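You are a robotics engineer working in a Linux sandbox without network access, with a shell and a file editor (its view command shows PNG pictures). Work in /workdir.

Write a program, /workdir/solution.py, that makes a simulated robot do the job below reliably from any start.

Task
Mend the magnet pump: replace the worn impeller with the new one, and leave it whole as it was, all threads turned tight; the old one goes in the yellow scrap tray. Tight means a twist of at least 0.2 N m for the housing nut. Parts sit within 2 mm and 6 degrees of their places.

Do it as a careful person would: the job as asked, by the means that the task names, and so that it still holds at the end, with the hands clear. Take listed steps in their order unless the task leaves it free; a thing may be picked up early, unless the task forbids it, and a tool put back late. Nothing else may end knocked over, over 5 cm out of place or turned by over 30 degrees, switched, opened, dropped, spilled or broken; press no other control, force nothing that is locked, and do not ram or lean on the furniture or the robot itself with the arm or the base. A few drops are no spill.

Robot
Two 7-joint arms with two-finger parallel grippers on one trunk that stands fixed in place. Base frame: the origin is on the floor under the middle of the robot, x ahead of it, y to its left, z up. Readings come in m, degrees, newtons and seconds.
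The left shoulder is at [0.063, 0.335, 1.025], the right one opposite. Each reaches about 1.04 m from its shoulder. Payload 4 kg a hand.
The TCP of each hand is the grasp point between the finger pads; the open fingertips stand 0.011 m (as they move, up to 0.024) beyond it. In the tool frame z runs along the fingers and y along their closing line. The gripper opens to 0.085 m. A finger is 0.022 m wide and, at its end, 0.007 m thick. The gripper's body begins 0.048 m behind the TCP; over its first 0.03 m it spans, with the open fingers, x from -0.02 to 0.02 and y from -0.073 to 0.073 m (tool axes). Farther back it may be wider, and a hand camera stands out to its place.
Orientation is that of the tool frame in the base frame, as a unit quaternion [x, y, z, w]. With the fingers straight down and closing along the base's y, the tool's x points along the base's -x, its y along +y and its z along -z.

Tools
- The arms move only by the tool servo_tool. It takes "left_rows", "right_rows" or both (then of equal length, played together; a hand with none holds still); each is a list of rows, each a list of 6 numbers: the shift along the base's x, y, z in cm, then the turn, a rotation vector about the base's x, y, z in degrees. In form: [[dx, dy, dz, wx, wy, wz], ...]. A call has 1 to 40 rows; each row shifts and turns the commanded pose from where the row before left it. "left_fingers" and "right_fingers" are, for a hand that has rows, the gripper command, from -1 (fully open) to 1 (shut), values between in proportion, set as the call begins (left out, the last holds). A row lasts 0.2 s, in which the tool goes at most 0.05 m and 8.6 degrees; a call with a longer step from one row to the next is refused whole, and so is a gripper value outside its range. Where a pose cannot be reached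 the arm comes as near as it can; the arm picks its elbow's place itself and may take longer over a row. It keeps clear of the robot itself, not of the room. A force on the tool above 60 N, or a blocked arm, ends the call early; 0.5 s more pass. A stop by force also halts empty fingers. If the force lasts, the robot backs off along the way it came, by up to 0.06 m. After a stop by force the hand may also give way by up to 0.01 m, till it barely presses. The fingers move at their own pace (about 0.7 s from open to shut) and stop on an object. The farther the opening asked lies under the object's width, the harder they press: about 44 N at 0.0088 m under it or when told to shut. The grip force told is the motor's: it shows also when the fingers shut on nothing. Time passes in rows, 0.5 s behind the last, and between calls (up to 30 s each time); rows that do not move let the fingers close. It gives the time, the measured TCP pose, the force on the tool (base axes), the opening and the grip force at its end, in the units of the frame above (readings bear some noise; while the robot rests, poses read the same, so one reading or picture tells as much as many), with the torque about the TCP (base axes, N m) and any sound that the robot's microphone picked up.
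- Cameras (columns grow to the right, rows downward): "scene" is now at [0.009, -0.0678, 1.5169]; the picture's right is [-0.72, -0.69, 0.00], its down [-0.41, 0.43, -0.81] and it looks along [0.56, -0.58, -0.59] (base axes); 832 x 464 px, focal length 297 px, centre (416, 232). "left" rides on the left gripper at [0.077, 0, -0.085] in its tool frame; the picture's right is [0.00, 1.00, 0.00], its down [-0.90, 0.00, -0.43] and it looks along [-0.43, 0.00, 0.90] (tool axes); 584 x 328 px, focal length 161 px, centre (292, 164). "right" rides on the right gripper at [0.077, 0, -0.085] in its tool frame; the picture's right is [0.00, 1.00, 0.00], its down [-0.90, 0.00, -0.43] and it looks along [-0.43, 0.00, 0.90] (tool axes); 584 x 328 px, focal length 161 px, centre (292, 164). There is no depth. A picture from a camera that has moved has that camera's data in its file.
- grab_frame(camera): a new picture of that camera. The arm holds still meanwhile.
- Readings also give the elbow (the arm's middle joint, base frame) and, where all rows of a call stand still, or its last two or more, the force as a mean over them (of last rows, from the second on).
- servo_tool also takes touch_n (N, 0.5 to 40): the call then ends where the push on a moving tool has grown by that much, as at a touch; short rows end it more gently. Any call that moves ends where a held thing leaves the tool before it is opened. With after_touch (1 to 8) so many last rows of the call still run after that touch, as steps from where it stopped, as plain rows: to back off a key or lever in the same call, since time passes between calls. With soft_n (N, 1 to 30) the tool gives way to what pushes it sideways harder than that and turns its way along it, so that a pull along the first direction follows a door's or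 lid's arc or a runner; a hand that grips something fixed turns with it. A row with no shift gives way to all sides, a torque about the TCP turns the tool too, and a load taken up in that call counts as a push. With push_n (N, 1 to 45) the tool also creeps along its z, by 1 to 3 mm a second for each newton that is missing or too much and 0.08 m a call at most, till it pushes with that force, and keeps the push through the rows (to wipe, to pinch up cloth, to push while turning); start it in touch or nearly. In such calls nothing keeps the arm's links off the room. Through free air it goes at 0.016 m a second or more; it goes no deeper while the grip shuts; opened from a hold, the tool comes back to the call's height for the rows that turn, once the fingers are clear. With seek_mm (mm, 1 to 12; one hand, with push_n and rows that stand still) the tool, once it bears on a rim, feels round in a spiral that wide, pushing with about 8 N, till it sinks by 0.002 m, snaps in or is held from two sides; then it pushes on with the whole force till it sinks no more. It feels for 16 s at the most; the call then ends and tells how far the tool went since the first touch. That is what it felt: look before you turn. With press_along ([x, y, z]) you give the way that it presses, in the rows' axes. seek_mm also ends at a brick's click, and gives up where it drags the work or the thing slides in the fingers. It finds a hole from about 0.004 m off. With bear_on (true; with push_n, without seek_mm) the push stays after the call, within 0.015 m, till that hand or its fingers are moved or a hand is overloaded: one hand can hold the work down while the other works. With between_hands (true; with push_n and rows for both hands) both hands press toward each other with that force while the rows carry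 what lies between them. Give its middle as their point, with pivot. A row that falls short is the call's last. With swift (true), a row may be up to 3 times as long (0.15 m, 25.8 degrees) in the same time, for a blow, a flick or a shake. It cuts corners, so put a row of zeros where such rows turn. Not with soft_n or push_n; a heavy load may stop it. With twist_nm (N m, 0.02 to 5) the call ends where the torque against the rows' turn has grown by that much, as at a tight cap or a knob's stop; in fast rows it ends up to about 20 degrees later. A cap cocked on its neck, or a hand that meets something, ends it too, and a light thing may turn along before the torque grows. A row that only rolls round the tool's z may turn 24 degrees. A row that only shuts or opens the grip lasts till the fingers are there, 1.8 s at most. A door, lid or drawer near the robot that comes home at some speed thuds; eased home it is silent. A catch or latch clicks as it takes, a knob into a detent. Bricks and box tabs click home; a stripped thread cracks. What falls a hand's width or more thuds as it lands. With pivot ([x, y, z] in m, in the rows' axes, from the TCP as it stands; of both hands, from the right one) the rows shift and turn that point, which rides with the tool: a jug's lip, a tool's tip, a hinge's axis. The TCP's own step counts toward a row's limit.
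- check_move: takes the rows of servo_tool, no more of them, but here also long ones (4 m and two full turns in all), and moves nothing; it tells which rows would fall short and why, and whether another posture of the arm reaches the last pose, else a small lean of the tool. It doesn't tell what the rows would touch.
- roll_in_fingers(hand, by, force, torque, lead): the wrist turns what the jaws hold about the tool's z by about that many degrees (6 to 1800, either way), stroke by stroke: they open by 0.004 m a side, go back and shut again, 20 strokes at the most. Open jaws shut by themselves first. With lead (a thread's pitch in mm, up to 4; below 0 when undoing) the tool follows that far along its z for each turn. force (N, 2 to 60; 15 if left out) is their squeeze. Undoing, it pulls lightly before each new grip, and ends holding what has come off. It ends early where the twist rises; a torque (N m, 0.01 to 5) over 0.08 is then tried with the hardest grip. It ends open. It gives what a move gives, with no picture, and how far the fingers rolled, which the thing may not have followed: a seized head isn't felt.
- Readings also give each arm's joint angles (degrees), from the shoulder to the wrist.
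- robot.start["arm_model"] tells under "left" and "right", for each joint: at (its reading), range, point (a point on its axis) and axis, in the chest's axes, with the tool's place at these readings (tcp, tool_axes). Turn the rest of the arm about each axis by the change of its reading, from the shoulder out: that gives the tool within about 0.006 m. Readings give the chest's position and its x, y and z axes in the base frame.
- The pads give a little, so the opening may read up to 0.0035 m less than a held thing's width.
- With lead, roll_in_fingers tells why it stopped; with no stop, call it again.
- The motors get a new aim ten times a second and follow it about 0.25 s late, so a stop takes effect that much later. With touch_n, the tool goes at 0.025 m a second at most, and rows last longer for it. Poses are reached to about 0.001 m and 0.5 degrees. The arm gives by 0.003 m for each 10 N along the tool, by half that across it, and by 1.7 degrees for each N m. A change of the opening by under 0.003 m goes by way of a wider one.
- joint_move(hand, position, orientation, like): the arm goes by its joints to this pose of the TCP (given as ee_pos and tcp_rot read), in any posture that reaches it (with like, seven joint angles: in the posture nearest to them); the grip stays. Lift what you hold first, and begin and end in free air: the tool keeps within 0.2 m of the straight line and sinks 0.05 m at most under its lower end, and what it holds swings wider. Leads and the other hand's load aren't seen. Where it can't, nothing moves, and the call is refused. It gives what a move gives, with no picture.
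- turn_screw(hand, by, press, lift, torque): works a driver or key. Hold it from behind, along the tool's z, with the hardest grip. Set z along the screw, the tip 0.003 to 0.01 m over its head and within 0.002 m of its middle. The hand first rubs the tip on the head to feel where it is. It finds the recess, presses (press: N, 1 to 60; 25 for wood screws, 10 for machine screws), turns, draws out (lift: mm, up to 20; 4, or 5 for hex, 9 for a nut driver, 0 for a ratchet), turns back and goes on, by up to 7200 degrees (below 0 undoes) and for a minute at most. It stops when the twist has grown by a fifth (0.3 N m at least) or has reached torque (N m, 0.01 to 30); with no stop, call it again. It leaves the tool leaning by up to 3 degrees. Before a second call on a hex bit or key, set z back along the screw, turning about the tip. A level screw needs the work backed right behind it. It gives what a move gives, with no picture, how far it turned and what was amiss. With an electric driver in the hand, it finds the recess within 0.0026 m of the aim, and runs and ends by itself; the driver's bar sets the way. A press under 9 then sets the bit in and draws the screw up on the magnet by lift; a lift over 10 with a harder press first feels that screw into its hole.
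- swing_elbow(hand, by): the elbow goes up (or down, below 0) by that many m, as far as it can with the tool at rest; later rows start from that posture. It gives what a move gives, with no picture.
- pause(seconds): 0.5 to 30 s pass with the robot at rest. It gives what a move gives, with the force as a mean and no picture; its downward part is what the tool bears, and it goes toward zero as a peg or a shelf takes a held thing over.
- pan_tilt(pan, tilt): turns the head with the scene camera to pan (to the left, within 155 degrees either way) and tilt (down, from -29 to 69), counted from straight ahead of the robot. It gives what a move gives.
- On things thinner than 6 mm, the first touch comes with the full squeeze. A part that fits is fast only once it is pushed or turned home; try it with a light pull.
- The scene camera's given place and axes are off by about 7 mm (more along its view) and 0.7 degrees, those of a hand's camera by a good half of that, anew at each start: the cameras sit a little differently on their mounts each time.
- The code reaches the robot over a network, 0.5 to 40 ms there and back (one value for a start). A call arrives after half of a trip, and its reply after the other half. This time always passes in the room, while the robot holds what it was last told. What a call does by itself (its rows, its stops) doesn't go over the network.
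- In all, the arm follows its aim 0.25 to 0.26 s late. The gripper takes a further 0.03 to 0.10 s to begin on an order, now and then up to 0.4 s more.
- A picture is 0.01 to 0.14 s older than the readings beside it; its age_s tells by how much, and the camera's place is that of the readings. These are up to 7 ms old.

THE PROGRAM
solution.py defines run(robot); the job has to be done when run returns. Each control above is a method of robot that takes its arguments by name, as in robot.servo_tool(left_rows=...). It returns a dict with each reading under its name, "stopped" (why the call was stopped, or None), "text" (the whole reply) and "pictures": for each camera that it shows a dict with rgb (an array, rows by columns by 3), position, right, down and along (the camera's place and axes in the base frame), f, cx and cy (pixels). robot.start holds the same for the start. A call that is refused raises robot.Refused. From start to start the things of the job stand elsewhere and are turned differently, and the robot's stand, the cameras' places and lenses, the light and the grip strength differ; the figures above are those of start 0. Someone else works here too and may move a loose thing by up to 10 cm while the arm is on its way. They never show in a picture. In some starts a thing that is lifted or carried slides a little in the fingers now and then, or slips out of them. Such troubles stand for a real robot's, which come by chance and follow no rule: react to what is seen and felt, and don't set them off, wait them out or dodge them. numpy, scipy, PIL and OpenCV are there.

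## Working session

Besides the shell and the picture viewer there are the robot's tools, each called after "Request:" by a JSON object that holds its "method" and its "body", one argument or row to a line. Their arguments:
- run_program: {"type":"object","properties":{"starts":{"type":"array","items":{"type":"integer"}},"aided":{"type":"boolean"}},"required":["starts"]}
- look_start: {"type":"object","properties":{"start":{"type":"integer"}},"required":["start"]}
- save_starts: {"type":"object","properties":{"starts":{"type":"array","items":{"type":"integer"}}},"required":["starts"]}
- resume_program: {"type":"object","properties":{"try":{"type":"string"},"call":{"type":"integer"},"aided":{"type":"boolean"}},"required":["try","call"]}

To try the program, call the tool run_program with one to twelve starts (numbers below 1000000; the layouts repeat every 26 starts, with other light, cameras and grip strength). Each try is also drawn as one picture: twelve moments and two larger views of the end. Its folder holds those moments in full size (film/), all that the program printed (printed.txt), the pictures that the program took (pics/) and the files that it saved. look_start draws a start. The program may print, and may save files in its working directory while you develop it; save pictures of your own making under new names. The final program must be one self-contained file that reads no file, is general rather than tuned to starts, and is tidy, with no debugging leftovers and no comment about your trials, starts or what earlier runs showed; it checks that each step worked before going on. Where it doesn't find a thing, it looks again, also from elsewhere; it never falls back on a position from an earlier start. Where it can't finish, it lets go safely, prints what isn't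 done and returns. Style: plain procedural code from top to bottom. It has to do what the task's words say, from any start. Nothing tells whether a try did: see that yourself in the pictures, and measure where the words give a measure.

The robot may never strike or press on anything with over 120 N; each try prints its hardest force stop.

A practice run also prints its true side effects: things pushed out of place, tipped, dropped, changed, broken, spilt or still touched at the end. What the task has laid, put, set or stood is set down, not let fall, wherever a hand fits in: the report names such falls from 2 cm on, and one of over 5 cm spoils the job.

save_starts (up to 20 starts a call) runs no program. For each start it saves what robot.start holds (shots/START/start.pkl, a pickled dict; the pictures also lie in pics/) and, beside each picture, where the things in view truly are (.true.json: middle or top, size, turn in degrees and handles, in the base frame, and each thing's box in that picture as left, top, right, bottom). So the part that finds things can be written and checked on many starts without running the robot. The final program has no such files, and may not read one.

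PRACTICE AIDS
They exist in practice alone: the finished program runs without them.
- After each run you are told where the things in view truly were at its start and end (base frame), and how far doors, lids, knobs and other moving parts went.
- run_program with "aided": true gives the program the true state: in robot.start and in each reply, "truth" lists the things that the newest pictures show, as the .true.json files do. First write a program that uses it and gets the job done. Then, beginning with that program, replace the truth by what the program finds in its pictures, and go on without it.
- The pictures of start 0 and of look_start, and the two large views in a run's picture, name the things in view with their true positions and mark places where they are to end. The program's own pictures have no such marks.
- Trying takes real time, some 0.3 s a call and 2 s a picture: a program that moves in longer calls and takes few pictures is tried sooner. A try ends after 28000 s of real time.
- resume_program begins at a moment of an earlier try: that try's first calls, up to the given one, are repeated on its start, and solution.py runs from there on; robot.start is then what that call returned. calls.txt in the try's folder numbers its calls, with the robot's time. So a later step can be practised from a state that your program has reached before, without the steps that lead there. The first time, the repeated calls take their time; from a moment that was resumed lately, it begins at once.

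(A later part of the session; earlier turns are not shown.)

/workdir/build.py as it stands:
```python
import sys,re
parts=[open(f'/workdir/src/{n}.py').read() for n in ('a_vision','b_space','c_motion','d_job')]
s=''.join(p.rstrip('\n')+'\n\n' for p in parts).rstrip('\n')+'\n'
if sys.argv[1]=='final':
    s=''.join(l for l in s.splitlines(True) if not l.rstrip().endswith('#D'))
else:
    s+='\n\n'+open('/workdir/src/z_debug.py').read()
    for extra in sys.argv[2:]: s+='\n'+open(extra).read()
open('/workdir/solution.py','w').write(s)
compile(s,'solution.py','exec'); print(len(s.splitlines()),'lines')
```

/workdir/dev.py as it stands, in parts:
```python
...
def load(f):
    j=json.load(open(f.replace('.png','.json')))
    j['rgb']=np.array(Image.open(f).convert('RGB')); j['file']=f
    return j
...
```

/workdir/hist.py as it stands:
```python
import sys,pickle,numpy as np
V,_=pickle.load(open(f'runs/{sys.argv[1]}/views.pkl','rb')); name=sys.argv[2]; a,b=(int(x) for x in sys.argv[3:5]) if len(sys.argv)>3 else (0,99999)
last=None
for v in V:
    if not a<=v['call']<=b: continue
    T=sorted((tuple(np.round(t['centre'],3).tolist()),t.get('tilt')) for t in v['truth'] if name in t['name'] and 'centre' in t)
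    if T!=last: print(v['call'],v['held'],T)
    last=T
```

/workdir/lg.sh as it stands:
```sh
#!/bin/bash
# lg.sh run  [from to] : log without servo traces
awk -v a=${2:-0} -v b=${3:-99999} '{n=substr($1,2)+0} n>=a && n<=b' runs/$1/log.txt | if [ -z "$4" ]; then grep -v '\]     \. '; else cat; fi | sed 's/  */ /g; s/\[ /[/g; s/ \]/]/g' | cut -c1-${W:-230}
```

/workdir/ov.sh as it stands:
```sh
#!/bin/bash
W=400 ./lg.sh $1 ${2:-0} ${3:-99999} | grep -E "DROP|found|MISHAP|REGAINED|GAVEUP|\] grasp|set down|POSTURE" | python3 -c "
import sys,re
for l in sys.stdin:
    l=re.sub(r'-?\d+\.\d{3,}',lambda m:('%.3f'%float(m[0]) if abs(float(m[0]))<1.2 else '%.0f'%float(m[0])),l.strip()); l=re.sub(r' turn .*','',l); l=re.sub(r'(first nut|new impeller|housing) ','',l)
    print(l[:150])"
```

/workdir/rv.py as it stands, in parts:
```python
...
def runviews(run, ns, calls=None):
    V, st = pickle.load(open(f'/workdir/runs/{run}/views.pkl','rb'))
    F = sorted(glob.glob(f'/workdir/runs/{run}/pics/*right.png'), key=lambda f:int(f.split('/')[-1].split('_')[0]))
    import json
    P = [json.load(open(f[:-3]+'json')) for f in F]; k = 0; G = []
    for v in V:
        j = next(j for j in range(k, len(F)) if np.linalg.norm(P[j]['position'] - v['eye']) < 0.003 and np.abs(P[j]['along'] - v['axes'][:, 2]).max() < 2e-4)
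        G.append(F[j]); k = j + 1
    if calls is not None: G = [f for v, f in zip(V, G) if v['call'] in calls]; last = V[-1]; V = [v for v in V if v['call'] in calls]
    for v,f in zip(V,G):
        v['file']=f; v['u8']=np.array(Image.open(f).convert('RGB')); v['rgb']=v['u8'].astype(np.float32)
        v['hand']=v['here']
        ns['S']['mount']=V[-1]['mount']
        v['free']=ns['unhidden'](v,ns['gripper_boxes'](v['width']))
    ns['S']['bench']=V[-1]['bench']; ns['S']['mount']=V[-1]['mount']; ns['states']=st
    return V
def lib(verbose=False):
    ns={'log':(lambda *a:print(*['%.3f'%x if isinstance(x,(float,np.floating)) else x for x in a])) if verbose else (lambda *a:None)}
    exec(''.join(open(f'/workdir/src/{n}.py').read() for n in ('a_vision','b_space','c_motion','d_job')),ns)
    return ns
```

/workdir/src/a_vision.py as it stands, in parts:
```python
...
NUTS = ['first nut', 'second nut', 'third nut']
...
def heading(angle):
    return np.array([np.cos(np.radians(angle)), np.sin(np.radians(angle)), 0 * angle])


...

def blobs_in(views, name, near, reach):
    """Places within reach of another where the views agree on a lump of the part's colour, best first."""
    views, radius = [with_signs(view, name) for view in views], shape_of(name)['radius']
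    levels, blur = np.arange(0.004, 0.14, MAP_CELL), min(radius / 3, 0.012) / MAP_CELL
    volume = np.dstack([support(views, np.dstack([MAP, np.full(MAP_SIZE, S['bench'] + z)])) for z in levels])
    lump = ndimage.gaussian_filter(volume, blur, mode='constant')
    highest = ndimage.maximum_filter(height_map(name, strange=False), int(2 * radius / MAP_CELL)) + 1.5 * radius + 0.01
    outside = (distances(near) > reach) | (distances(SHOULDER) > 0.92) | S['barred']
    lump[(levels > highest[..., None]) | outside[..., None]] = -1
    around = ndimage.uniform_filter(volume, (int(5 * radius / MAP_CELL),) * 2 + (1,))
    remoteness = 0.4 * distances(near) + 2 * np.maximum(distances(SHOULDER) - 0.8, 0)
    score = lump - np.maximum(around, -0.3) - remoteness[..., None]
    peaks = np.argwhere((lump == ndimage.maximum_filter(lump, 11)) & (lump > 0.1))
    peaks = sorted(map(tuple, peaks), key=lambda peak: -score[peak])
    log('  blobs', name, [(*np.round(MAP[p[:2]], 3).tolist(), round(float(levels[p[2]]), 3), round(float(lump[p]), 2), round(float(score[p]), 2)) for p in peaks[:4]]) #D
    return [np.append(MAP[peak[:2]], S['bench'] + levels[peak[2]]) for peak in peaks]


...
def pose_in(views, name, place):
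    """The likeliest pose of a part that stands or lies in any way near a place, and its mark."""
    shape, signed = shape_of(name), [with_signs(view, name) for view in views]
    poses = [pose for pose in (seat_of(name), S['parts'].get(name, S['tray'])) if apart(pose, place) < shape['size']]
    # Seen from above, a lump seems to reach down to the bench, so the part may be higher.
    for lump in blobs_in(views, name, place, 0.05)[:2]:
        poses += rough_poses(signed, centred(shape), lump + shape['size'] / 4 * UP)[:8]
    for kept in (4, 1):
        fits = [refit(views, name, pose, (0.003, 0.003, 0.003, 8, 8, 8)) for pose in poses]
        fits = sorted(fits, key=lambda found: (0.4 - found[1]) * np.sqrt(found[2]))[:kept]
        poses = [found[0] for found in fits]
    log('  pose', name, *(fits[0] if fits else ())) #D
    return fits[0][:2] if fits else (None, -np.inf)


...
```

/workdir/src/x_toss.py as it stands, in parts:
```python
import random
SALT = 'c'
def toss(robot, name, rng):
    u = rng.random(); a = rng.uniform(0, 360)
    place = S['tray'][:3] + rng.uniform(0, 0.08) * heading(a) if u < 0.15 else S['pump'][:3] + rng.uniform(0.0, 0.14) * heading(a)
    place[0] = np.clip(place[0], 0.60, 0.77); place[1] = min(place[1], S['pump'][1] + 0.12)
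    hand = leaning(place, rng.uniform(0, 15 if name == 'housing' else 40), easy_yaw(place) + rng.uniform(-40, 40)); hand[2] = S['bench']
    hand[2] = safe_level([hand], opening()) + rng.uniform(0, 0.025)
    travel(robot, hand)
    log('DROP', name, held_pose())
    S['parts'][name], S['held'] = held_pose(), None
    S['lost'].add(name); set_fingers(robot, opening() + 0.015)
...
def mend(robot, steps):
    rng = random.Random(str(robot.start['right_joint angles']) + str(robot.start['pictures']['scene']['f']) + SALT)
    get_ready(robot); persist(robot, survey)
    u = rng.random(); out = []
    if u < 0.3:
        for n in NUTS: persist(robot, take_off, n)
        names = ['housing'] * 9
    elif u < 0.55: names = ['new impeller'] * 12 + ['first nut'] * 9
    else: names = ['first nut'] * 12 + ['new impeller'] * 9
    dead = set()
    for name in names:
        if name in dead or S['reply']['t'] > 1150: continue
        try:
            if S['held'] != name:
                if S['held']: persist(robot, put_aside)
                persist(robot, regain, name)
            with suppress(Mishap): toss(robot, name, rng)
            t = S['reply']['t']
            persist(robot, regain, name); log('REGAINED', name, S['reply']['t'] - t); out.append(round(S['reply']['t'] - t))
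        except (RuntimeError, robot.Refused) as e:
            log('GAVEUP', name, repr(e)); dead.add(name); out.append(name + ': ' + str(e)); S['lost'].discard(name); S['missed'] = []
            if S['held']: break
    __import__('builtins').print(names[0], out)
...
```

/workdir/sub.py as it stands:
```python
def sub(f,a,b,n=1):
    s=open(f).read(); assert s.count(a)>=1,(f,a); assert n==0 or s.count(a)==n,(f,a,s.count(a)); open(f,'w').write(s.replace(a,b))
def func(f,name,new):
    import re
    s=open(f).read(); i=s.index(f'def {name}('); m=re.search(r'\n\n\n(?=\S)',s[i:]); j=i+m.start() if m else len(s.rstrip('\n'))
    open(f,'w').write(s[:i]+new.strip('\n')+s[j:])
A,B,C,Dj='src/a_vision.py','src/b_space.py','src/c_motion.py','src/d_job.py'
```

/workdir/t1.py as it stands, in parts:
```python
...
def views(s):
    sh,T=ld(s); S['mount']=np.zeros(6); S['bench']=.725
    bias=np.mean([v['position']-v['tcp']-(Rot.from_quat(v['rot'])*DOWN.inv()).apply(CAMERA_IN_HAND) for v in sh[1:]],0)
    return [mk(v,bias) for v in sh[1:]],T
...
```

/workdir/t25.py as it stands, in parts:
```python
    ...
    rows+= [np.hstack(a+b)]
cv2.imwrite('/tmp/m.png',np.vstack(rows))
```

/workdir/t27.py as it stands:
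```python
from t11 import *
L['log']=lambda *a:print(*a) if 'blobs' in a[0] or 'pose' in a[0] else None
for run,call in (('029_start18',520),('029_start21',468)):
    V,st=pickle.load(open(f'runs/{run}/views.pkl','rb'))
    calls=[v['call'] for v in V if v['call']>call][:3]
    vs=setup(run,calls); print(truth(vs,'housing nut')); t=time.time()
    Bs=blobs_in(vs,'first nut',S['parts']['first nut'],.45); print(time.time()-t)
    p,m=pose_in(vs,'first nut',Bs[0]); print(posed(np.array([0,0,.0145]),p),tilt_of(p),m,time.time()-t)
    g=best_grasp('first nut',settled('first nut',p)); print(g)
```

```bash
cd /workdir && python3 - <<'E'
from sub import *
sub(A,"def blobs_in(views, name, near, reach):","def blobs_in(views, name, near, reach, least=0.1):")
sub(A,"& (lump > 0.1))","& (lump > least))")
sub(A,"blobs_in(views, name, place, 0.05)[:2]","blobs_in(views, name, place, 0.05, 0.25)[:2]")
sub('src/x_toss.py',"SALT = 'c'","SALT = 'd'")
sub('src/x_toss.py',"if u < 0.15 else","if u < (0.4 if name in NUTS else 0.15) else")
sub('src/x_toss.py',"rng.uniform(0, 0.08) * heading(a)","rng.uniform(0, 0.06) * heading(a)")
sub('src/x_toss.py',"if u < 0.3:","if u < 0.0:")
sub('src/x_toss.py',"elif u < 0.55:","elif u < 0.3:")
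E
python3 t27.py | tail -3 | cut -c1-150; python3 build.py dev src/x_toss.py
```

```text
  pose first nut [  0.6407  -0.3737   0.7406 -86.4303  17.2679  -5.9228] 0.7584745762711864 236
[ 0.6436 -0.3595  0.741 ] 88.13840111733685 0.7584745762711864 2.7826175689697266
[  0.6484  -0.3353   0.751  -62.8954  12.5658  78.7017]
1644 lines
```

Request:
{"method": "run_program", "body": {
  "starts": [0,2,3,4,5,7,8,9,18,21],
  "aided": true
}}

```text
start 0: the program ran to its end; ended at 1275 s after 688 calls; force stops 0; side effects: none; picture: runs/030_start0/film.png
truly, at the start (base frame, m): new impeller middle [0.86, -0.292, 0.747], turned 144.0 degrees; pump housing middle [0.702, -0.21, 0.813], turned -90.0 degrees; housing nut middle [0.76, -0.21, 0.805], turned -90.0 degrees; housing nut middle [0.693, -0.163, 0.805], turned -90.0 degrees; housing nut middle [0.693, -0.257, 0.805], turned -90.0 degrees; yellow scrap tray top [0.592, -0.385, 0.729], turned 32.0 degrees; crown ring middle [0.575, 0.15, 0.734], turned -90.0 degrees; tailing jaw middle [0.67, 0.155, 0.739], turned -90.0 degrees; line feeder middle [0.59, 0.257, 0.759], turned -90.0 degrees; scrap tray middle [0.592, -0.385, 0.74], turned 32.0 degrees; drive shaft middle [0.59, 0.33, 0.799], turned -90.0 degrees; winch drum middle [0.805, 0.145, 0.765], turned -90.0 degrees
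truly, at the end (base frame, m): new impeller middle [0.871, -0.293, 0.747], turned 147.0 degrees; pump housing middle [0.702, -0.21, 0.813], turned -90.0 degrees; housing nut middle [0.655, -0.527, 0.739], turned 101.0 degrees; housing nut middle [0.693, -0.163, 0.805], turned -90.0 degrees; housing nut middle [0.693, -0.257, 0.805], turned -90.0 degrees; yellow scrap tray top [0.592, -0.385, 0.729], turned 32.0 degrees; scrap tray middle [0.592, -0.385, 0.74], turned 32.0 degrees; drive shaft middle [0.59, 0.33, 0.799], turned -90.0 degrees; line feeder middle [0.59, 0.257, 0.759], turned -90.0 degrees; winch parts block middle [0.59, 0.34, 0.748], turned -90.0 degrees
first nut [130, 188, 183, 135, 123, 187]

start 2: the program ran to its end; ended at 1223 s after 644 calls; force stops 0; side effects: none; picture: runs/030_start2/film.png
truly, at the start (base frame, m): new impeller middle [0.712, 0.01, 0.747], turned -157.0 degrees; pump housing middle [0.702, -0.16, 0.813], turned -90.0 degrees; housing nut middle [0.76, -0.16, 0.805], turned -90.0 degrees; housing nut middle [0.693, -0.113, 0.805], turned -90.0 degrees; housing nut middle [0.693, -0.207, 0.805], turned -90.0 degrees; yellow scrap tray top [0.651, -0.366, 0.729], turned 66.0 degrees; crown ring middle [0.575, 0.2, 0.734], turned -90.0 degrees; line feeder middle [0.59, 0.307, 0.759], turned -90.0 degrees; drive shaft middle [0.59, 0.38, 0.799], turned -90.0 degrees; tailing jaw middle [0.67, 0.205, 0.739], turned -90.0 degrees; scrap tray middle [0.651, -0.366, 0.74], turned 66.0 degrees; winch parts block middle [0.59, 0.39, 0.748], turned -90.0 degrees
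truly, at the end (base frame, m): new impeller middle [0.712, 0.01, 0.747], turned -157.0 degrees; pump housing middle [0.702, -0.16, 0.813], turned -90.0 degrees; housing nut middle [0.716, -0.506, 0.739], turned -135.0 degrees; housing nut middle [0.693, -0.113, 0.805], turned -90.0 degrees; housing nut middle [0.693, -0.207, 0.805], turned -90.0 degrees; yellow scrap tray top [0.652, -0.367, 0.729], turned 66.0 degrees; scrap tray middle [0.652, -0.367, 0.74], turned 66.0 degrees; drive shaft middle [0.59, 0.38, 0.799], turned -90.0 degrees; line feeder middle [0.59, 0.307, 0.759], turned -90.0 degrees; gear pin middle [0.59, 0.43, 0.742], turned -90.0 degrees; winch parts block middle [0.59, 0.39, 0.748], turned -90.0 degrees
first nut [487, 72, 129, 223]

start 3: the program ran to its end; ended at 1197 s after 629 calls; force stops 0; side effects: mp scrap was pushed out of place; picture: runs/030_start3/film.png
truly, at the start (base frame, m): new impeller middle [0.714, -0.003, 0.747], turned 51.0 degrees; pump housing middle [0.702, -0.16, 0.813], turned -90.0 degrees; housing nut middle [0.76, -0.16, 0.805], turned -90.0 degrees; housing nut middle [0.693, -0.113, 0.805], turned -90.0 degrees; housing nut middle [0.693, -0.207, 0.805], turned -90.0 degrees; yellow scrap tray top [0.75, -0.35, 0.729], turned -90.0 degrees; crown ring middle [0.575, 0.2, 0.734], turned -90.0 degrees; tailing jaw middle [0.67, 0.205, 0.739], turned -90.0 degrees; line feeder middle [0.59, 0.307, 0.759], turned -90.0 degrees; drive shaft middle [0.59, 0.38, 0.799], turned -90.0 degrees; winch drum middle [0.805, 0.195, 0.765], turned -90.0 degrees; winch parts block middle [0.59, 0.39, 0.748], turned -90.0 degrees
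truly, at the end (base frame, m): new impeller middle [0.662, -0.044, 0.747], turned 56.0 degrees; pump housing middle [0.702, -0.16, 0.813], turned -90.0 degrees; housing nut middle [0.594, -0.061, 0.739], turned 139.0 degrees; housing nut middle [0.693, -0.113, 0.805], turned -90.0 degrees; housing nut middle [0.693, -0.207, 0.805], turned -90.0 degrees; yellow scrap tray top [0.592, 0.082, 0.729], turned -58.0 degrees; scrap tray middle [0.592, 0.082, 0.74], turned -58.0 degrees; crown ring middle [0.575, 0.2, 0.734], turned -90.0 degrees; tailing jaw middle [0.67, 0.205, 0.739], turned -90.0 degrees; drive shaft middle [0.59, 0.38, 0.799], turned -90.0 degrees; winch drum middle [0.805, 0.195, 0.765], turned -90.0 degrees; line feeder middle [0.59, 0.307, 0.759], turned -90.0 degrees; gear pin middle [0.59, 0.43, 0.742], turned -90.0 degrees; winch parts block middle [0.59, 0.39, 0.748], turned -90.0 degrees
first nut [419, 133, 68, 78, 154]

start 4: the program ran to its end; ended at 1275 s after 616 calls; force stops 0; side effects: none; picture: runs/030_start4/film.png
truly, at the start (base frame, m): new impeller middle [0.661, -0.02, 0.747], turned -14.0 degrees; pump housing middle [0.702, -0.16, 0.813], turned -90.0 degrees; housing nut middle [0.76, -0.16, 0.805], turned -90.0 degrees; housing nut middle [0.693, -0.113, 0.805], turned -90.0 degrees; housing nut middle [0.693, -0.207, 0.805], turned -90.0 degrees; yellow scrap tray top [0.68, -0.305, 0.729], turned -7.0 degrees; crown ring middle [0.575, 0.2, 0.734], turned -90.0 degrees; line feeder middle [0.59, 0.307, 0.759], turned -90.0 degrees; tailing jaw middle [0.67, 0.205, 0.739], turned -90.0 degrees; drive shaft middle [0.59, 0.38, 0.799], turned -90.0 degrees; winch parts block middle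 [0.59, 0.39, 0.748], turned -90.0 degrees; scrap tray middle [0.68, -0.305, 0.74], turned -7.0 degrees
truly, at the end (base frame, m): new impeller middle [0.596, 0.005, 0.747], turned 137.0 degrees; pump housing middle [0.702, -0.16, 0.813], turned -90.0 degrees; housing nut middle [0.768, -0.256, 0.737], turned 3.0 degrees; housing nut middle [0.693, -0.113, 0.805], turned -90.0 degrees; housing nut middle [0.693, -0.207, 0.805], turned -90.0 degrees; yellow scrap tray top [0.678, -0.305, 0.729], turned -7.0 degrees; crown ring middle [0.575, 0.2, 0.734], turned -90.0 degrees; tailing jaw middle [0.668, 0.208, 0.739], turned -89.0 degrees; winch drum middle [0.809, 0.203, 0.765], turned -93.0 degrees; line feeder middle [0.59, 0.307, 0.759], turned -90.0 degrees; drive shaft middle [0.59, 0.38, 0.799], turned -90.0 degrees; leaflet middle [0.929, -0.148, 0.858], turned -99.0 degrees; scrap tray middle [0.678, -0.305, 0.74], turned -7.0 degrees; gear pin middle [0.59, 0.43, 0.742], turned -90.0 degrees; winch parts block middle [0.59, 0.39, 0.748], turned -90.0 degrees
first nut [126, 'first nut: the first nut could not be reached', 383]

start 5: the program ran to its end; ended at 1191 s after 660 calls; force stops 0; side effects: none; picture: runs/030_start5/film.png
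truly, at the start (base frame, m): new impeller middle [0.532, -0.323, 0.747], turned -113.0 degrees; pump housing middle [0.702, -0.16, 0.813], turned -90.0 degrees; housing nut middle [0.76, -0.16, 0.805], turned -90.0 degrees; housing nut middle [0.693, -0.113, 0.805], turned -90.0 degrees; housing nut middle [0.693, -0.207, 0.805], turned -90.0 degrees; yellow scrap tray top [0.75, -0.35, 0.729], turned -90.0 degrees; crown ring middle [0.575, 0.2, 0.734], turned -90.0 degrees; tailing jaw middle [0.67, 0.205, 0.739], turned -90.0 degrees; scrap tray middle [0.75, -0.35, 0.74], turned -90.0 degrees; line feeder middle [0.59, 0.307, 0.759], turned -90.0 degrees; drive shaft middle [0.59, 0.38, 0.799], turned -90.0 degrees; winch drum middle [0.805, 0.195, 0.765], turned -90.0 degrees
truly, at the end (base frame, m): new impeller middle [0.616, -0.537, 0.747], turned -21.0 degrees; pump housing middle [0.702, -0.16, 0.813], turned -90.0 degrees; housing nut middle [0.76, -0.16, 0.805], turned -90.0 degrees; housing nut middle [0.693, -0.113, 0.805], turned -90.0 degrees; housing nut middle [0.693, -0.207, 0.805], turned -90.0 degrees; yellow scrap tray top [0.752, -0.362, 0.729], turned -92.0 degrees; scrap tray middle [0.752, -0.362, 0.74], turned -92.0 degrees; drive shaft middle [0.59, 0.38, 0.799], turned -90.0 degrees; line feeder middle [0.59, 0.307, 0.759], turned -90.0 degrees; winch parts block middle [0.59, 0.39, 0.748], turned -90.0 degrees
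new impeller [133, 187, 185, 171, 88, 185, 104]

start 7: the program ran to its end; ended at 1305 s after 691 calls; force stops 0; side effects: mp impeller on the floor; mp nut0 was dropped, not set down; mp impeller was dropped, not set down; picture: runs/030_start7/film.png
truly, at the start (base frame, m): new impeller middle [0.57, -0.35, 0.747], turned -17.0 degrees; pump housing middle [0.702, -0.26, 0.813], turned -90.0 degrees; housing nut middle [0.76, -0.26, 0.805], turned -90.0 degrees; housing nut middle [0.693, -0.213, 0.805], turned -90.0 degrees; housing nut middle [0.693, -0.307, 0.805], turned -90.0 degrees; yellow scrap tray top [0.702, -0.468, 0.729], turned -21.0 degrees; crown ring middle [0.575, 0.1, 0.734], turned -90.0 degrees; line feeder middle [0.59, 0.207, 0.759], turned -90.0 degrees; tailing jaw middle [0.67, 0.105, 0.739], turned -90.0 degrees; scrap tray middle [0.702, -0.468, 0.74], turned -21.0 degrees; drive shaft middle [0.59, 0.28, 0.799], turned -90.0 degrees; winch drum middle [0.805, 0.095, 0.765], turned -90.0 degrees; winch parts block middle [0.59, 0.29, 0.748], turned -90.0 degrees
truly, at the end (base frame, m): new impeller middle [0.394, -0.063, 0.022], turned 125.0 degrees; pump housing middle [0.702, -0.26, 0.813], turned -90.0 degrees; housing nut middle [0.595, -0.158, 0.739], turned 47.0 degrees; housing nut middle [0.693, -0.213, 0.805], turned -90.0 degrees; housing nut middle [0.693, -0.307, 0.805], turned -90.0 degrees; yellow scrap tray top [0.702, -0.468, 0.729], turned -21.0 degrees; crown ring middle [0.575, 0.1, 0.734], turned -90.0 degrees; tailing jaw middle [0.67, 0.105, 0.739], turned -90.0 degrees; drive shaft middle [0.59, 0.28, 0.799], turned -90.0 degrees; winch drum middle [0.805, 0.095, 0.765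], turned -90.0 degrees; scrap tray middle [0.702, -0.468, 0.74], turned -21.0 degrees; line feeder middle [0.59, 0.207, 0.759], turned -90.0 degrees; winch parts block middle [0.59, 0.29, 0.748], turned -90.0 degrees
new impeller ['new impeller: the new impeller was not found', 139, 267, 132, 140, 145]

start 8: the program ran to its end; ended at 1212 s after 658 calls; force stops 0; side effects: mp impeller was dropped, not set down; mp nut0 was dropped, not set down; picture: runs/030_start8/film.png
truly, at the start (base frame, m): new impeller middle [0.608, -0.4, 0.747], turned 77.0 degrees; pump housing middle [0.702, -0.16, 0.813], turned -90.0 degrees; housing nut middle [0.76, -0.16, 0.805], turned -90.0 degrees; housing nut middle [0.693, -0.113, 0.805], turned -90.0 degrees; housing nut middle [0.693, -0.207, 0.805], turned -90.0 degrees; yellow scrap tray top [0.75, -0.35, 0.729], turned -90.0 degrees; crown ring middle [0.575, 0.2, 0.734], turned -90.0 degrees; line feeder middle [0.59, 0.307, 0.759], turned -90.0 degrees
truly, at the end (base frame, m): new impeller middle [0.622, -0.287, 0.747], turned -85.0 degrees; pump housing middle [0.702, -0.16, 0.813], turned -90.0 degrees; housing nut middle [0.724, -0.11, 0.745], turned 35.0 degrees; housing nut middle [0.693, -0.113, 0.805], turned -90.0 degrees; housing nut middle [0.693, -0.207, 0.805], turned -90.0 degrees; yellow scrap tray top [0.751, -0.358, 0.729], turned -90.0 degrees; scrap tray middle [0.751, -0.358, 0.74], turned -90.0 degrees; drive shaft middle [0.59, 0.38, 0.799], turned -90.0 degrees; line feeder middle [0.59, 0.307, 0.759], turned -90.0 degrees; leaflet middle [1.018, -0.239, 0.858], turned -76.0 degrees; winch parts block middle [0.59, 0.39, 0.748], turned -90.0 degrees
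first nut [79, 230, 129, 'first nut: the arm met something on its way', 133]

start 9: the program ran to its end; ended at 1228 s after 647 calls; force stops 0; side effects: none; picture: runs/030_start9/film.png
truly, at the start (base frame, m): new impeller middle [0.767, -0.29, 0.747], turned 21.0 degrees; pump housing middle [0.702, -0.16, 0.813], turned -90.0 degrees; housing nut middle [0.76, -0.16, 0.805], turned -90.0 degrees; housing nut middle [0.693, -0.113, 0.805], turned -90.0 degrees; housing nut middle [0.693, -0.207, 0.805], turned -90.0 degrees; yellow scrap tray top [0.616, -0.307, 0.729], turned 124.0 degrees; scrap tray middle [0.616, -0.307, 0.74], turned 124.0 degrees; crown ring middle [0.575, 0.2, 0.734], turned -90.0 degrees; line feeder middle [0.59, 0.307, 0.759], turned -90.0 degrees; tailing jaw middle [0.67, 0.205, 0.739], turned -90.0 degrees; drive shaft middle [0.59, 0.38, 0.799], turned -90.0 degrees
truly, at the end (base frame, m): new impeller middle [0.765, -0.35, 0.747], turned 104.0 degrees; pump housing middle [0.702, -0.16, 0.813], turned -90.0 degrees; housing nut middle [0.76, -0.16, 0.805], turned -90.0 degrees; housing nut middle [0.693, -0.113, 0.805], turned -90.0 degrees; housing nut middle [0.693, -0.207, 0.805], turned -90.0 degrees; yellow scrap tray top [0.625, -0.309, 0.729], turned 122.0 degrees; leaflet middle [0.987, -0.28, 0.858], turned -81.0 degrees; scrap tray middle [0.625, -0.309, 0.74], turned 122.0 degrees; drive shaft middle [0.59, 0.38, 0.799], turned -90.0 degrees; line feeder middle [0.59, 0.307, 0.759], turned -90.0 degrees; winch parts block middle [0.59, 0.39, 0.748], turned -90.0 degrees
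new impeller [121, 273, 137, 164, 134, 126, 138]

start 18: the program ran to its end; ended at 1306 s after 591 calls; force stops 0; side effects: none; picture: runs/030_start18/film.png
truly, at the start (base frame, m): new impeller middle [0.587, -0.235, 0.747], turned 27.0 degrees; pump housing middle [0.702, -0.16, 0.813], turned -90.0 degrees; housing nut middle [0.76, -0.16, 0.805], turned -90.0 degrees; housing nut middle [0.693, -0.113, 0.805], turned -90.0 degrees; housing nut middle [0.693, -0.207, 0.805], turned -90.0 degrees; yellow scrap tray top [0.646, -0.382, 0.729], turned -112.0 degrees; scrap tray middle [0.646, -0.382, 0.74], turned -112.0 degrees; crown ring middle [0.575, 0.2, 0.734], turned -90.0 degrees; line feeder middle [0.59, 0.307, 0.759], turned -90.0 degrees; drive shaft middle [0.59, 0.38, 0.799], turned -90.0 degrees; tailing jaw middle [0.67, 0.205, 0.739], turned -90.0 degrees
truly, at the end (base frame, m): new impeller middle [0.587, -0.235, 0.747], turned 27.0 degrees; pump housing middle [0.702, -0.16, 0.813], turned -90.0 degrees; housing nut middle [0.782, -0.121, 0.739], turned 4.0 degrees; housing nut middle [0.693, -0.113, 0.805], turned -90.0 degrees; housing nut middle [0.693, -0.207, 0.805], turned -90.0 degrees; worn impeller middle [0.71, -0.16, 0.779], turned -90.0 degrees; yellow scrap tray top [0.651, -0.377, 0.729], turned -111.0 degrees; leaflet middle [0.982, -0.165, 0.858], turned -106.0 degrees; scrap tray middle [0.651, -0.377, 0.74], turned -111.0 degrees; drive shaft middle [0.59, 0.38, 0.799], turned -90.0 degrees; line feeder middle [0.59, 0.307, 0.759], turned -90.0 degrees; winch drum middle [0.805, 0.195, 0.765], turned -90.0 degrees; winch parts block middle [0.59, 0.39, 0.748], turned -90.0 degrees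; tailing jaw middle [0.67, 0.205, 0.739], turned -90.0 degrees
first nut [43, 186, 72, 123, 'first nut: the first nut is not where it was']

start 21: the program ran to its end; ended at 1233 s after 652 calls; force stops 0; side effects: none; picture: runs/030_start21/film.png
truly, at the start (base frame, m): new impeller middle [0.701, -0.003, 0.747], turned 178.0 degrees; pump housing middle [0.702, -0.16, 0.813], turned -90.0 degrees; housing nut middle [0.76, -0.16, 0.805], turned -90.0 degrees; housing nut middle [0.693, -0.113, 0.805], turned -90.0 degrees; housing nut middle [0.693, -0.207, 0.805], turned -90.0 degrees; yellow scrap tray top [0.654, -0.317, 0.729], turned 173.0 degrees; crown ring middle [0.575, 0.2, 0.734], turned -90.0 degrees; scrap tray middle [0.654, -0.317, 0.74], turned 173.0 degrees; line feeder middle [0.59, 0.307, 0.759], turned -90.0 degrees; tailing jaw middle [0.67, 0.205, 0.739], turned -90.0 degrees
truly, at the end (base frame, m): new impeller middle [0.61, -0.038, 0.747], turned 149.0 degrees; pump housing middle [0.702, -0.16, 0.813], turned -90.0 degrees; housing nut middle [0.76, -0.16, 0.805], turned -90.0 degrees; housing nut middle [0.693, -0.113, 0.805], turned -90.0 degrees; housing nut middle [0.693, -0.207, 0.805], turned -90.0 degrees; yellow scrap tray top [0.652, -0.325, 0.729], turned 173.0 degrees; crown ring middle [0.575, 0.2, 0.734], turned -90.0 degrees; tailing jaw middle [0.67, 0.205, 0.739], turned -90.0 degrees; drive shaft middle [0.59, 0.38, 0.799], turned -90.0 degrees; winch drum middle [0.805, 0.195, 0.765], turned -90.0 degrees; scrap tray middle [0.652, -0.325, 0.74], turned 173.0 degrees; line feeder middle [0.59, 0.307, 0.759], turned -90.0 degrees; leaflet middle [0.961, -0.225, 0.858],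 turned -86.0 degrees; winch parts block middle [0.59, 0.39, 0.748], turned -90.0 degrees
new impeller [138, 190, 44, 196, 155, 142, 84, 143]
```

```bash
cd /workdir && ./ov.sh 030_start3 | head -40; python3 hist.py 030_start3 "scrap tray" | grep -v '\[\]' | cut -c1-90 | head -20
```

```text
[33 64] found [0.715 -0.003 0.725 0. 0. -11] ERR [0.8 -0.6 0.2] tilt 2/0
[115 260] set down [0. 0.2 0.888 -0.098 -0.462 -0.302] [0.628 -0.286 0.726 -0.098 -0.462 -176]
[117 262] grasp [0.628 -0.286 0.768 0. 0. -176] 0.000 [0. 0. -0.043 0. 0. -0.317]
[126 274] DROP [0.769 -0.363 0.762 -10 -12 139]
[143 303] found [0.769 -0.380 0.741 88 8 -0.249] ERR [-0.5 -0.1 0.5] tilt 88/90
[143 303] grasp [0.758 -0.395 0.756 4 -40 185] 10 [0.000 -0.015 -0.020 -89 -2 136]
[163 344] set down [0.802 -0.361 23 0.400 0.104 -0.328] [0.627 -0.748 0.760 71 -54 -83]
[163 344] MISHAP something may be in the way of the first nut
[179 371] set down [0.692 1.107 -0.399 0.285 -0.154 0.098] [0.639 0.070 0.737 74 50 -11]
[224 464] found [0.609 0.064 0.736 73 -3 8] ERR [0.1 0.2 -0.1] tilt 73/74
[224 464] grasp [0.608 0.048 0.760 0. 0. 268] 53 [-0.017 0. -0.024 0. 73 100]
[238 494] set down [0.877 -0.051 3 -0.172 -0.319 -0.061] [0.592 -0.079 0.734 -73 4 -173]
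[252 517] found [0.592 -0.078 0.732 -72 4 2] ERR [0.8 -0.1 0.7] tilt 72/74
[252 517] grasp [0.593 -0.053 0.755 -12 0.716 -93] 59 [0.020 0. -0.028 -0. -60. 96]
[257 533] MISHAP the could not be reached
[273 560] found [0.591 -0.078 0.732 -72 6 8] ERR [0.4 -0.2 0.1] tilt 73/74
[273 560] grasp [0.594 -0.046 0.753 -37 3 -95] 57 [0.013 0. -0.036 -0. -36. 103]
[277 571] MISHAP the could not be reached
[293 599] found [0.592 -0.078 0.732 -72 6 -11] ERR [0.8 -0.2 0.5] tilt 72/74
[293 599] grasp [0.594 -0.056 0.755 -2 0.152 85] -122 [-0.022 0. -0.024 -0. 70. -97]
[308 625] set down [-0.587 1.147 2 0.110 0.047 -0.061] [0.590 -0.077 0.733 -74 4 -9]
[322 648] found [0.590 -0.078 0.732 -72 5 -3] ERR [0.2 0.3 0.4] tilt 72/74
[322 648] grasp [0.592 -0.053 0.755 -12 0.791 -94] 59 [0.020 -0. -0.028 0. -60. 91]
[340 680] set down [0.187 0.341 0.713 -0.199 0.016 0.085] [0.592 -0.062 0.726 -0.238 -0.003 -62]
[342 682] grasp [0.592 -0.062 0.768 0. 0. -153] 0.000 [0. 0. -0.043 0. 0. 91]
[352 694] REGAINED 419
[353 699] DROP [0.746 -0.183 0.873 29 -24 -39]
[370 729] found [0.833 -0.334 0.732 -56 -47 -5] ERR [0.2 0. 0.3] tilt 73/73
[370 729] grasp [0.810 -0.306 0.751 -39 -33 130] -52 [-0.008 0. -0.040 0. 22. -135]
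[374 745] MISHAP the could not be reached
[390 773] found [0.833 -0.333 0.732 -56 -47 14] ERR [0.2 0.1 -0.1] tilt 73/73
[390 773] grasp [0.816 -0.313 0.754 -14 -12 -50] 129 [0.019 0. -0.029 -0. -55. 64]
[410 819] set down [0.808 0.153 -0.810 -0.312 0.046 -0.139] [0.765 -0.314 0.725 -0.152 0.050 -115]
[412 822] grasp [0.763 -0.314 0.767 0.091 -4 -179] 0.000 [0.002 0. -0.042 0. -4. 64]
[420 833] REGAINED 133
[421 837] DROP [0.750 -0.126 0.838 -0.830 0.053 -75]
[438 863] found [0.750 -0.126 0.791 0.127 -0.391 11] ERR [0.5 -0.4 0.8] tilt 0/0
[438 863] grasp [0.749 -0.127 0.834 2 -2 -132] 32 [0.001 0. -0.042 0. -2. 143]
[452 892] set down [0.111 -0.092 0.114 -0.436 -0.345 0.035] [0.764 -0.298 0.725 -0.437 -0.345 -34]
[454 894] grasp [0.764 -0.298 0.768 0. 0. 123] -60 [0. 0. -0.043 0. 0. -157]
5 None [((0.75, -0.35, 0.74), 0)]
11 None [((0.75, -0.35, 0.74), 0)]
148 None [((0.75, -0.349, 0.74), 0)]
151 first nut [((0.745, -0.347, 0.759), 0)]
153 first nut [((0.734, -0.463, 0.815), 40)]
155 first nut [((0.669, -0.499, 0.816), 40)]
157 first nut [((0.699, -0.577, 0.814), 40)]
159 first nut [((0.628, -0.624, 0.815), 40)]
161 first nut [((0.646, -0.717, 0.816), 40)]
168 first nut [((0.546, -0.267, 0.839), 40)]
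170 first nut [((0.583, -0.108, 0.837), 40)]
172 first nut [((0.57, 0.041, 0.839), 40)]
174 first nut [((0.6, 0.142, 0.837), 40)]
176 first nut [((0.608, 0.089, 0.838), 40)]
183 None [((0.591, 0.081, 0.74), 0)]
209 None [((0.591, 0.081, 0.74), 0)]
220 None [((0.591, 0.081, 0.74), 0)]
233 first nut [((0.591, 0.08, 0.74), 0)]
373 None [((0.591, 0.08, 0.74), 0)]
407 first nut [((0.591, 0.08, 0.74), 0)]
```

```bash
cd /workdir && ./ov.sh 030_start4 | sed -n '12,80p'
```

```text
[202 395] REGAINED 126
[203 399] DROP [0.764 -0.165 0.826 2 -3 19]
[220 426] found [0.762 -0.242 0.738 80 -0.427 -0.899] ERR [-1. -0.1 3.9] tilt 80/90
[220 426] grasp [0.762 -0.259 0.761 0. 0. 225] 39 [-0.012 -0.012 -0.023 -56 56 134]
[224 442] MISHAP the could not be reached
[240 467] found [0.766 -0.241 0.739 89 -8 20] ERR [1.8 0.2 2.5] tilt 89/90
[240 467] grasp [0.760 -0.261 0.759 -12 -14 84] -102 [0.024 0.001 -0.016 -0. -100. -80]
[245 493] MISHAP the could not be reached
[261 518] found [0.767 -0.241 0.737 84 8 -70] ERR [0.1 0.4 1.2] tilt 84/90
[261 518] grasp [0.765 -0.256 0.758 0.942 -10 185] -0.571 [0.000 -0.015 -0.021 -84 -2 95]
[265 538] MISHAP the could not be reached
[281 564] found [0.767 -0.241 0.738 84 7 -67] ERR [-0.2 0.4 2.2] tilt 85/90
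[281 564] grasp [0.764 -0.256 0.759 0.774 -9.97 184] -2 [0.000 -0.015 -0.021 -85 -1 100]
[285 584] MISHAP the could not be reached
[301 613] found [0.766 -0.241 0.738 81 4 -3] ERR [-0.7 0.5 2.8] tilt 81/90
[301 613] grasp [0.764 -0.256 0.759 0.553 -10 183] -3 [0.000 -0.015 -0.022 -81 -2 166]
[305 632] MISHAP the could not be reached
[321 659] found [0.767 -0.241 0.737 85 6 5] ERR [-0.5 0.1 1.3] tilt 85/90
[321 659] grasp [0.765 -0.257 0.758 -7 -8 139] -47 [0.012 -0.012 -0.019 -65 -65 -141]
[325 674] MISHAP the could not be reached
[341 701] found [0.767 -0.241 0.737 84 7 -1] ERR [-0.2 0.2 1.6] tilt 85/90
[341 701] grasp [0.764 -0.256 0.758 0.819 -10 185] -1 [0.000 -0.015 -0.021 -85 -1 165]
[345 720] MISHAP the could not be reached
[361 749] found [0.767 -0.241 0.737 84 7 -4] ERR [-0.3 0.4 1.3] tilt 85/90
[361 749] grasp [0.760 -0.252 0.755 -19 -23 140] -47 [0.011 -0.012 -0.015 -77 -72 -167]
[365 766] MISHAP the could not be reached
[381 793] found [0.767 -0.241 0.737 83 6 -11] ERR [-0.3 0.3 1.6] tilt 83/90
[381 793] grasp [0.758 -0.260 0.756 10 -28 199] 13 [-0.003 -0.015 -0.024 -76 13 126]
[385 814] MISHAP the could not be reached
[401 843] found [0.767 -0.241 0.737 85 5 14] ERR [-0.4 0.2 1.] tilt 85/90
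[401 843] grasp [0.768 -0.255 0.757 -10 -0.600 273] 87 [-0.017 0. -0.018 -0. 95 101]
[405 859] MISHAP the could not be reached
[405 859] GAVEUP RuntimeError(Mishap('the could not be reached'))
[405 859] grasp [0.661 -0.019 0.778 0. 0. -123] 30 [0. 0. -0.053 0. 0. 122]
[419 877] DROP [0.739 -0.069 0.822 10 -20 -30]
[436 909] found [0.723 0.165 0.769 180. 0. 35] ERR [0.3 0.2 1.6] tilt 178/180
[436 909] grasp [0.723 0.158 0.768 45. 0. 90.] -126 [0.005 0. -0.004 0. -135. -55]
[441 932] MISHAP the could not be reached
[457 959] found [0.723 0.165 0.769 180. 0. -165] ERR [0.2 0.3 1.4] tilt 179/180
[457 959] grasp [0.723 0.159 0.768 45. -0. -90.] 54 [-0.005 0. -0.004 -0. 135. -75]
[462 978] MISHAP the could not be reached
[478 1006] found [0.723 0.165 0.769 180. 0. -111] ERR [0.3 0.2 2.1] tilt 179/180
[478 1006] grasp [0.723 0.159 0.768 45. 0. 90.] -126 [0.005 -0. -0.004 -0. -135. 159]
[483 1029] MISHAP the could not be reached
[499 1055] found [0.723 0.165 0.769 180. 0. -127] ERR [0.6 0.1 1.] tilt 179/180
[499 1055] grasp [0.723 0.158 0.766 55. 0. -90.] 54 [-0.006 0. -0.004 0. 125. -37]
[504 1075] MISHAP the could not be reached
[520 1104] found [0.723 0.166 0.769 180. 0. -107] ERR [0.3 0.5 1.8] tilt 179/180
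[520 1104] grasp [0.723 0.159 0.768 45. 0. -90.] 54 [-0.005 0. -0.004 0. 135. -17]
[534 1134] set down [2 2 -0.807 -0.151 0.207 -0.176] [0.622 0.099 0.774 109 79 -72]
[548 1157] found [0.642 0.079 0.769 180. 0. 150] ERR [0.7 0.8 0.8] tilt 179/180
[548 1157] grasp [0.642 0.079 0.776 -0. 0. -150.] -5 [0. 0. -0.007 -0. -180. 180]
[564 1188] set down [0.355 0.676 -1.168 0.122 0.227 0.275] [0.591 -0.009 0.767 -115 25 77]
[578 1215] found [0.597 -0.031 0.741 -74 -6 2] ERR [0.5 -0.7 -1.5] tilt 74/76
[578 1215] grasp [0.594 0.008 0.759 -14 -1.115 -86] 62 [0.033 0. -0.027 -0. -60. 87]
[596 1247] set down [0.144 1 -1.029 -0.135 0.054 0.190] [0.596 0.007 0.724 -0.262 -0.024 -61]
[598 1249] grasp [0.596 0.007 0.778 0. 0. -148] 0.000 [0. 0. -0.053 0. 0. 87]
[607 1261] REGAINED 383
```

```bash
cd /workdir && W=200 ./lg.sh 030_start3 143 152 1 | grep -v refit | tail -14; ./ov.sh 030_start8 | grep -B22 GAVEUP | cut -c1-130; ./ov.sh 030_start18 | grep -B30 GAVEUP | cut -c1-130 | head -20
```

```text
[143 303] blobs first nut [(0.764, -0.398, 0.016, 0.71, 0.84)]
[143 303] pose first nut [0.7692 -0.3796 0.741 87.9564 7.8417 -0.2495] 0.703 239
[143 303] found first nut [0.7692 -0.3796 0.741 87.9564 7.8417 -0.2495] ERR [-0.5 -0.1 0.5] tilt 88/90 turn -0.2/-83.0
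[143 303] best grasp -0.161
[143 303] grasp first nut [0.758 -0.3953 0.7565 3.5521 -39.842 185.0947] 10.435 [0.0003 -0.0146 -0.0199 -88.6858 -1.6867 135.733]
[144 316] . 36 [-32.4 10.1 -38.8 -36.4 -42.6 111.2] {'fingers': 0.01} @ [729.2 -398.7 792.6 3.1 -39.9 185.] F [0.8, -0.4, -0.4] M -0.010 w 0.043 
[145 316] again first nut [-0.2144 -0.0097] 0.000 0.714
[146 318] . 3 [6.2 1.4 -9.3 0.3 0. 0.2] {'touch_n': 4} @ [735.4 -397.5 782. 3.9 -39.9 185.2] F [0.0, 0.2, -0.1] M 0.030 w 0.043 
[147 320] . 7 [22.4 2.2 -25.5 -0.3 0.1 -0.2] {'touch_n': 4} @ [757.8 -395. 756.5 3.5 -39.8 184.8] F [-0.1, 0.2, -0.2] M -0.020 w 0.043 
[148 320] again first nut [1.2093 0.784] 0.000 0.641
[149 326] . 4 [0. 0. 0. 0. 0. 0.] {'fingers': 1.0} @ [758.7 -395.1 756.8 3.2 -39.8 184.9] F [0.23, 0.39, 0.64] M 0.010 w 0.032 
[150 327] . 5 [0. 0. 20. 0. 0. 0.] {'touch_n': 15} @ [758.5 -395.2 776.3 3. -39.7 184.9] F [-0.3, -0.1, -1.4] M -0.040 w 0.032 
[151 327] held first nut [1.2162 -14.6013 -19.4699 -88.9837 -1.854 135.9332] ERR [-1.9 -1.2 -0.1] tilt 88/90 turn -0.4/-84.0
[152 332] . 17 [-21. -120.5 46. 3.8 40.2 -18.8] @ [738.3 -515.3 821.6 0.1 -0. 164.4] F [-0.05, 0.36, -1.13] M -0.020 w 0.032 
[354 679] found [0.598 -0.285 0.731 9 71 -6] ERR [-0.6 0.7 -0.1] tilt 72/73
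[354 679] grasp [0.623 -0.288 0.754 1 12 173] -11 [0.020 0. -0.028 0. -60. -179]
[368 708] set down [-0.035 2 -0.572 -0.081 -0.259 -0.091] [0.624 -0.284 0.725 0.015 -0.252 5]
[370 711] grasp [0.624 -0.284 0.768 0. 0. -175] 0.000 [0. 0. -0.043 -0. -0. -179]
[379 722] REGAINED 129
[380 725] DROP [0.704 -0.140 0.884 3 -9 15]
[397 756] found [0.734 -0.103 0.758 60 -136 32] ERR [4. 3.1 0.9] tilt 149/180
[397 756] grasp [0.726 -0.106 0.763 0. 0. 204] 5 [-0.009 -0. -0.005 -0. 149 -172]
[400 772] MISHAP the could not be reached
[434 838] found [0.734 -0.102 0.759 66 -133 38.79] ERR [3.8 3.3 1.4] tilt 148/180
[434 838] grasp [0.718 -0.093 0.757 -45 -22 117] -83 [-0.011 -0.010 -0.010 -77 96 165]
[438 856] MISHAP the could not be reached
[443 860] MISHAP the arm met something on its way
[477 928] found [0.725 -0.105 0.760 117 -124.66 -68] ERR [0.6 2.2 0.9] tilt 171/180
[477 928] grasp [0.714 -0.093 0.753 -53 -28 118] -82 [-0.014 -0.004 -0.010 -22 120 -21]
[481 950] MISHAP the could not be reached
[486 955] MISHAP the arm met something on its way
[491 960] MISHAP the arm met something on its way
[496 965] MISHAP the arm met something on its way
[501 970] MISHAP the arm met something on its way
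[506 974] MISHAP the arm met something on its way
[511 979] MISHAP the arm met something on its way
[511 979] GAVEUP RuntimeError(Mishap('the arm met something on its way'))
[428 818] found [0.791 -0.115 0.728 33 -42 -4] ERR [0.2 -0.6 -2.2] tilt 53/53
[428 818] grasp [0.774 -0.124 0.758 -6 -10 47] -149 [0.018 0. -0.031 0. -50. -57]
[430 840] MISHAP the is not where it was
[446 867] found [0.791 -0.114 0.728 33 -41 4] ERR [0.2 -0.5 -1.8] tilt 53/53
[446 867] grasp [0.765 -0.135 0.754 33 -41 -157] 8 [0. -0. -0.043 0. -0. 160]
[448 890] MISHAP the is not where it was
[452 893] POSTURE [-22.6, 53.6, -41.4, 97.4, 27.5, -5.1, 2.3]
[466 928] found [0.791 -0.115 0.730 31 -42 5] ERR [0.4 -0.5 -0.3] tilt 52/53
[466 928] grasp [0.765 -0.135 0.756 31 -42 -128] 36 [0. -0. -0.043 -0. -0. 134]
[469 952] MISHAP the could not be reached
[473 955] POSTURE [-21.9, 53.2, -42.2, 97.4, 1.2, -5.1, 56.9]
[487 990] found [0.791 -0.115 0.729 31 -40 13] ERR [0.3 -0.5 -1.3] tilt 51/53
[487 990] grasp [0.778 -0.126 0.759 4 -9 203] 7 [-0.011 -0.005 -0.033 -13 39 169]
[491 1014] MISHAP the could not be reached
[507 1043] found [0.791 -0.115 0.728 32 -41 19] ERR [-0.1 -0.6 -2.4] tilt 52/53
[507 1043] grasp [0.766 -0.132 0.756 22 -34 51] -144 [0.005 0. -0.041 0. -12. -34]
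[510 1074] MISHAP the is not where it was
[526 1102] found [0.791 -0.114 0.728 33 -42 12] ERR [0.4 -0.5 -2.] tilt 53/53
[526 1102] grasp [0.767 -0.129 0.760 12 -33 -117] 47 [-0.007 -0.001 -0.042 0. 22. 124]
[530 1130] MISHAP the could not be reached
```

```bash
cd /workdir && cat > pv.py <<'E'
# pv.py run:call[,call..] ...  -> /tmp/m.png
import sys
from rv import *
import cv2
L=lib(); ims=[]
for a in sys.argv[1:]:
    run,cs=a.split(':'); V,_=pickle.load(open(f'runs/{run}/views.pkl','rb'))
    calls=[min(v['call'] for v in V if v['call']>=int(c)) for c in cs.split(',')]
    for v in runviews(run,L,calls): ims.append(cv2.putText(v['u8'][:,:,::-1].copy(),f"{run} {v['call']}",(5,15),0,.5,(0,0,255),2))
while len(ims)%3: ims.append(ims[0]*0)
cv2.imwrite('/tmp/m.png',np.vstack([np.hstack(ims[i:i+3]) for i in range(0,len(ims),3)]))
E
W=100 ./lg.sh 030_start18 0 9999 | grep -E "again|MISHAP" | tail -24; python3 pv.py 030_start4:218,220,222 030_start3:141,145,148
```

```text
[362 682] again first nut [0.1276 -0.8559] 0.000 0.824
[365 685] again first nut [0.4743 0.2393] 0.000 0.827
[377 705] again first nut [-1.2917 0.2724] 0.000 0.884
[380 708] again first nut [-0.0467 -0.1458] 0.000 0.877
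[410 784] again first nut [0.2592 -0.1363] 0.000 0.691
[412 788] MISHAP the first nut could not be reached
[430 840] again first nut [0. 0.] 0.000 -0.595
[430 840] MISHAP the first nut is not where it was
[448 890] again first nut [-4.0304 0.9254] -0.000 0.221
[448 890] MISHAP the first nut is not where it was
[468 950] again first nut [-0.0995 0.3943] 0.000 0.610
[469 952] MISHAP the first nut could not be reached
[489 1011] again first nut [-0.5928 -0.2435] 0.000 0.863
[491 1014] MISHAP the first nut could not be reached
[510 1074] again first nut [0. 0.] 0.000 -0.595
[510 1074] MISHAP the first nut is not where it was
[529 1128] again first nut [-0.0136 -0.5202] -0.000 0.739
[530 1130] MISHAP the first nut could not be reached
[548 1184] again first nut [-3.0868 1.5371] -0.000 0.317
[549 1186] MISHAP the first nut could not be reached
[570 1253] again first nut [0. 0.] 0.000 -0.595
[570 1253] MISHAP the first nut is not where it was
[589 1303] again first nut [3.9482 1.381] 0.000 -0.308
[589 1303] MISHAP the first nut is not where it was
```

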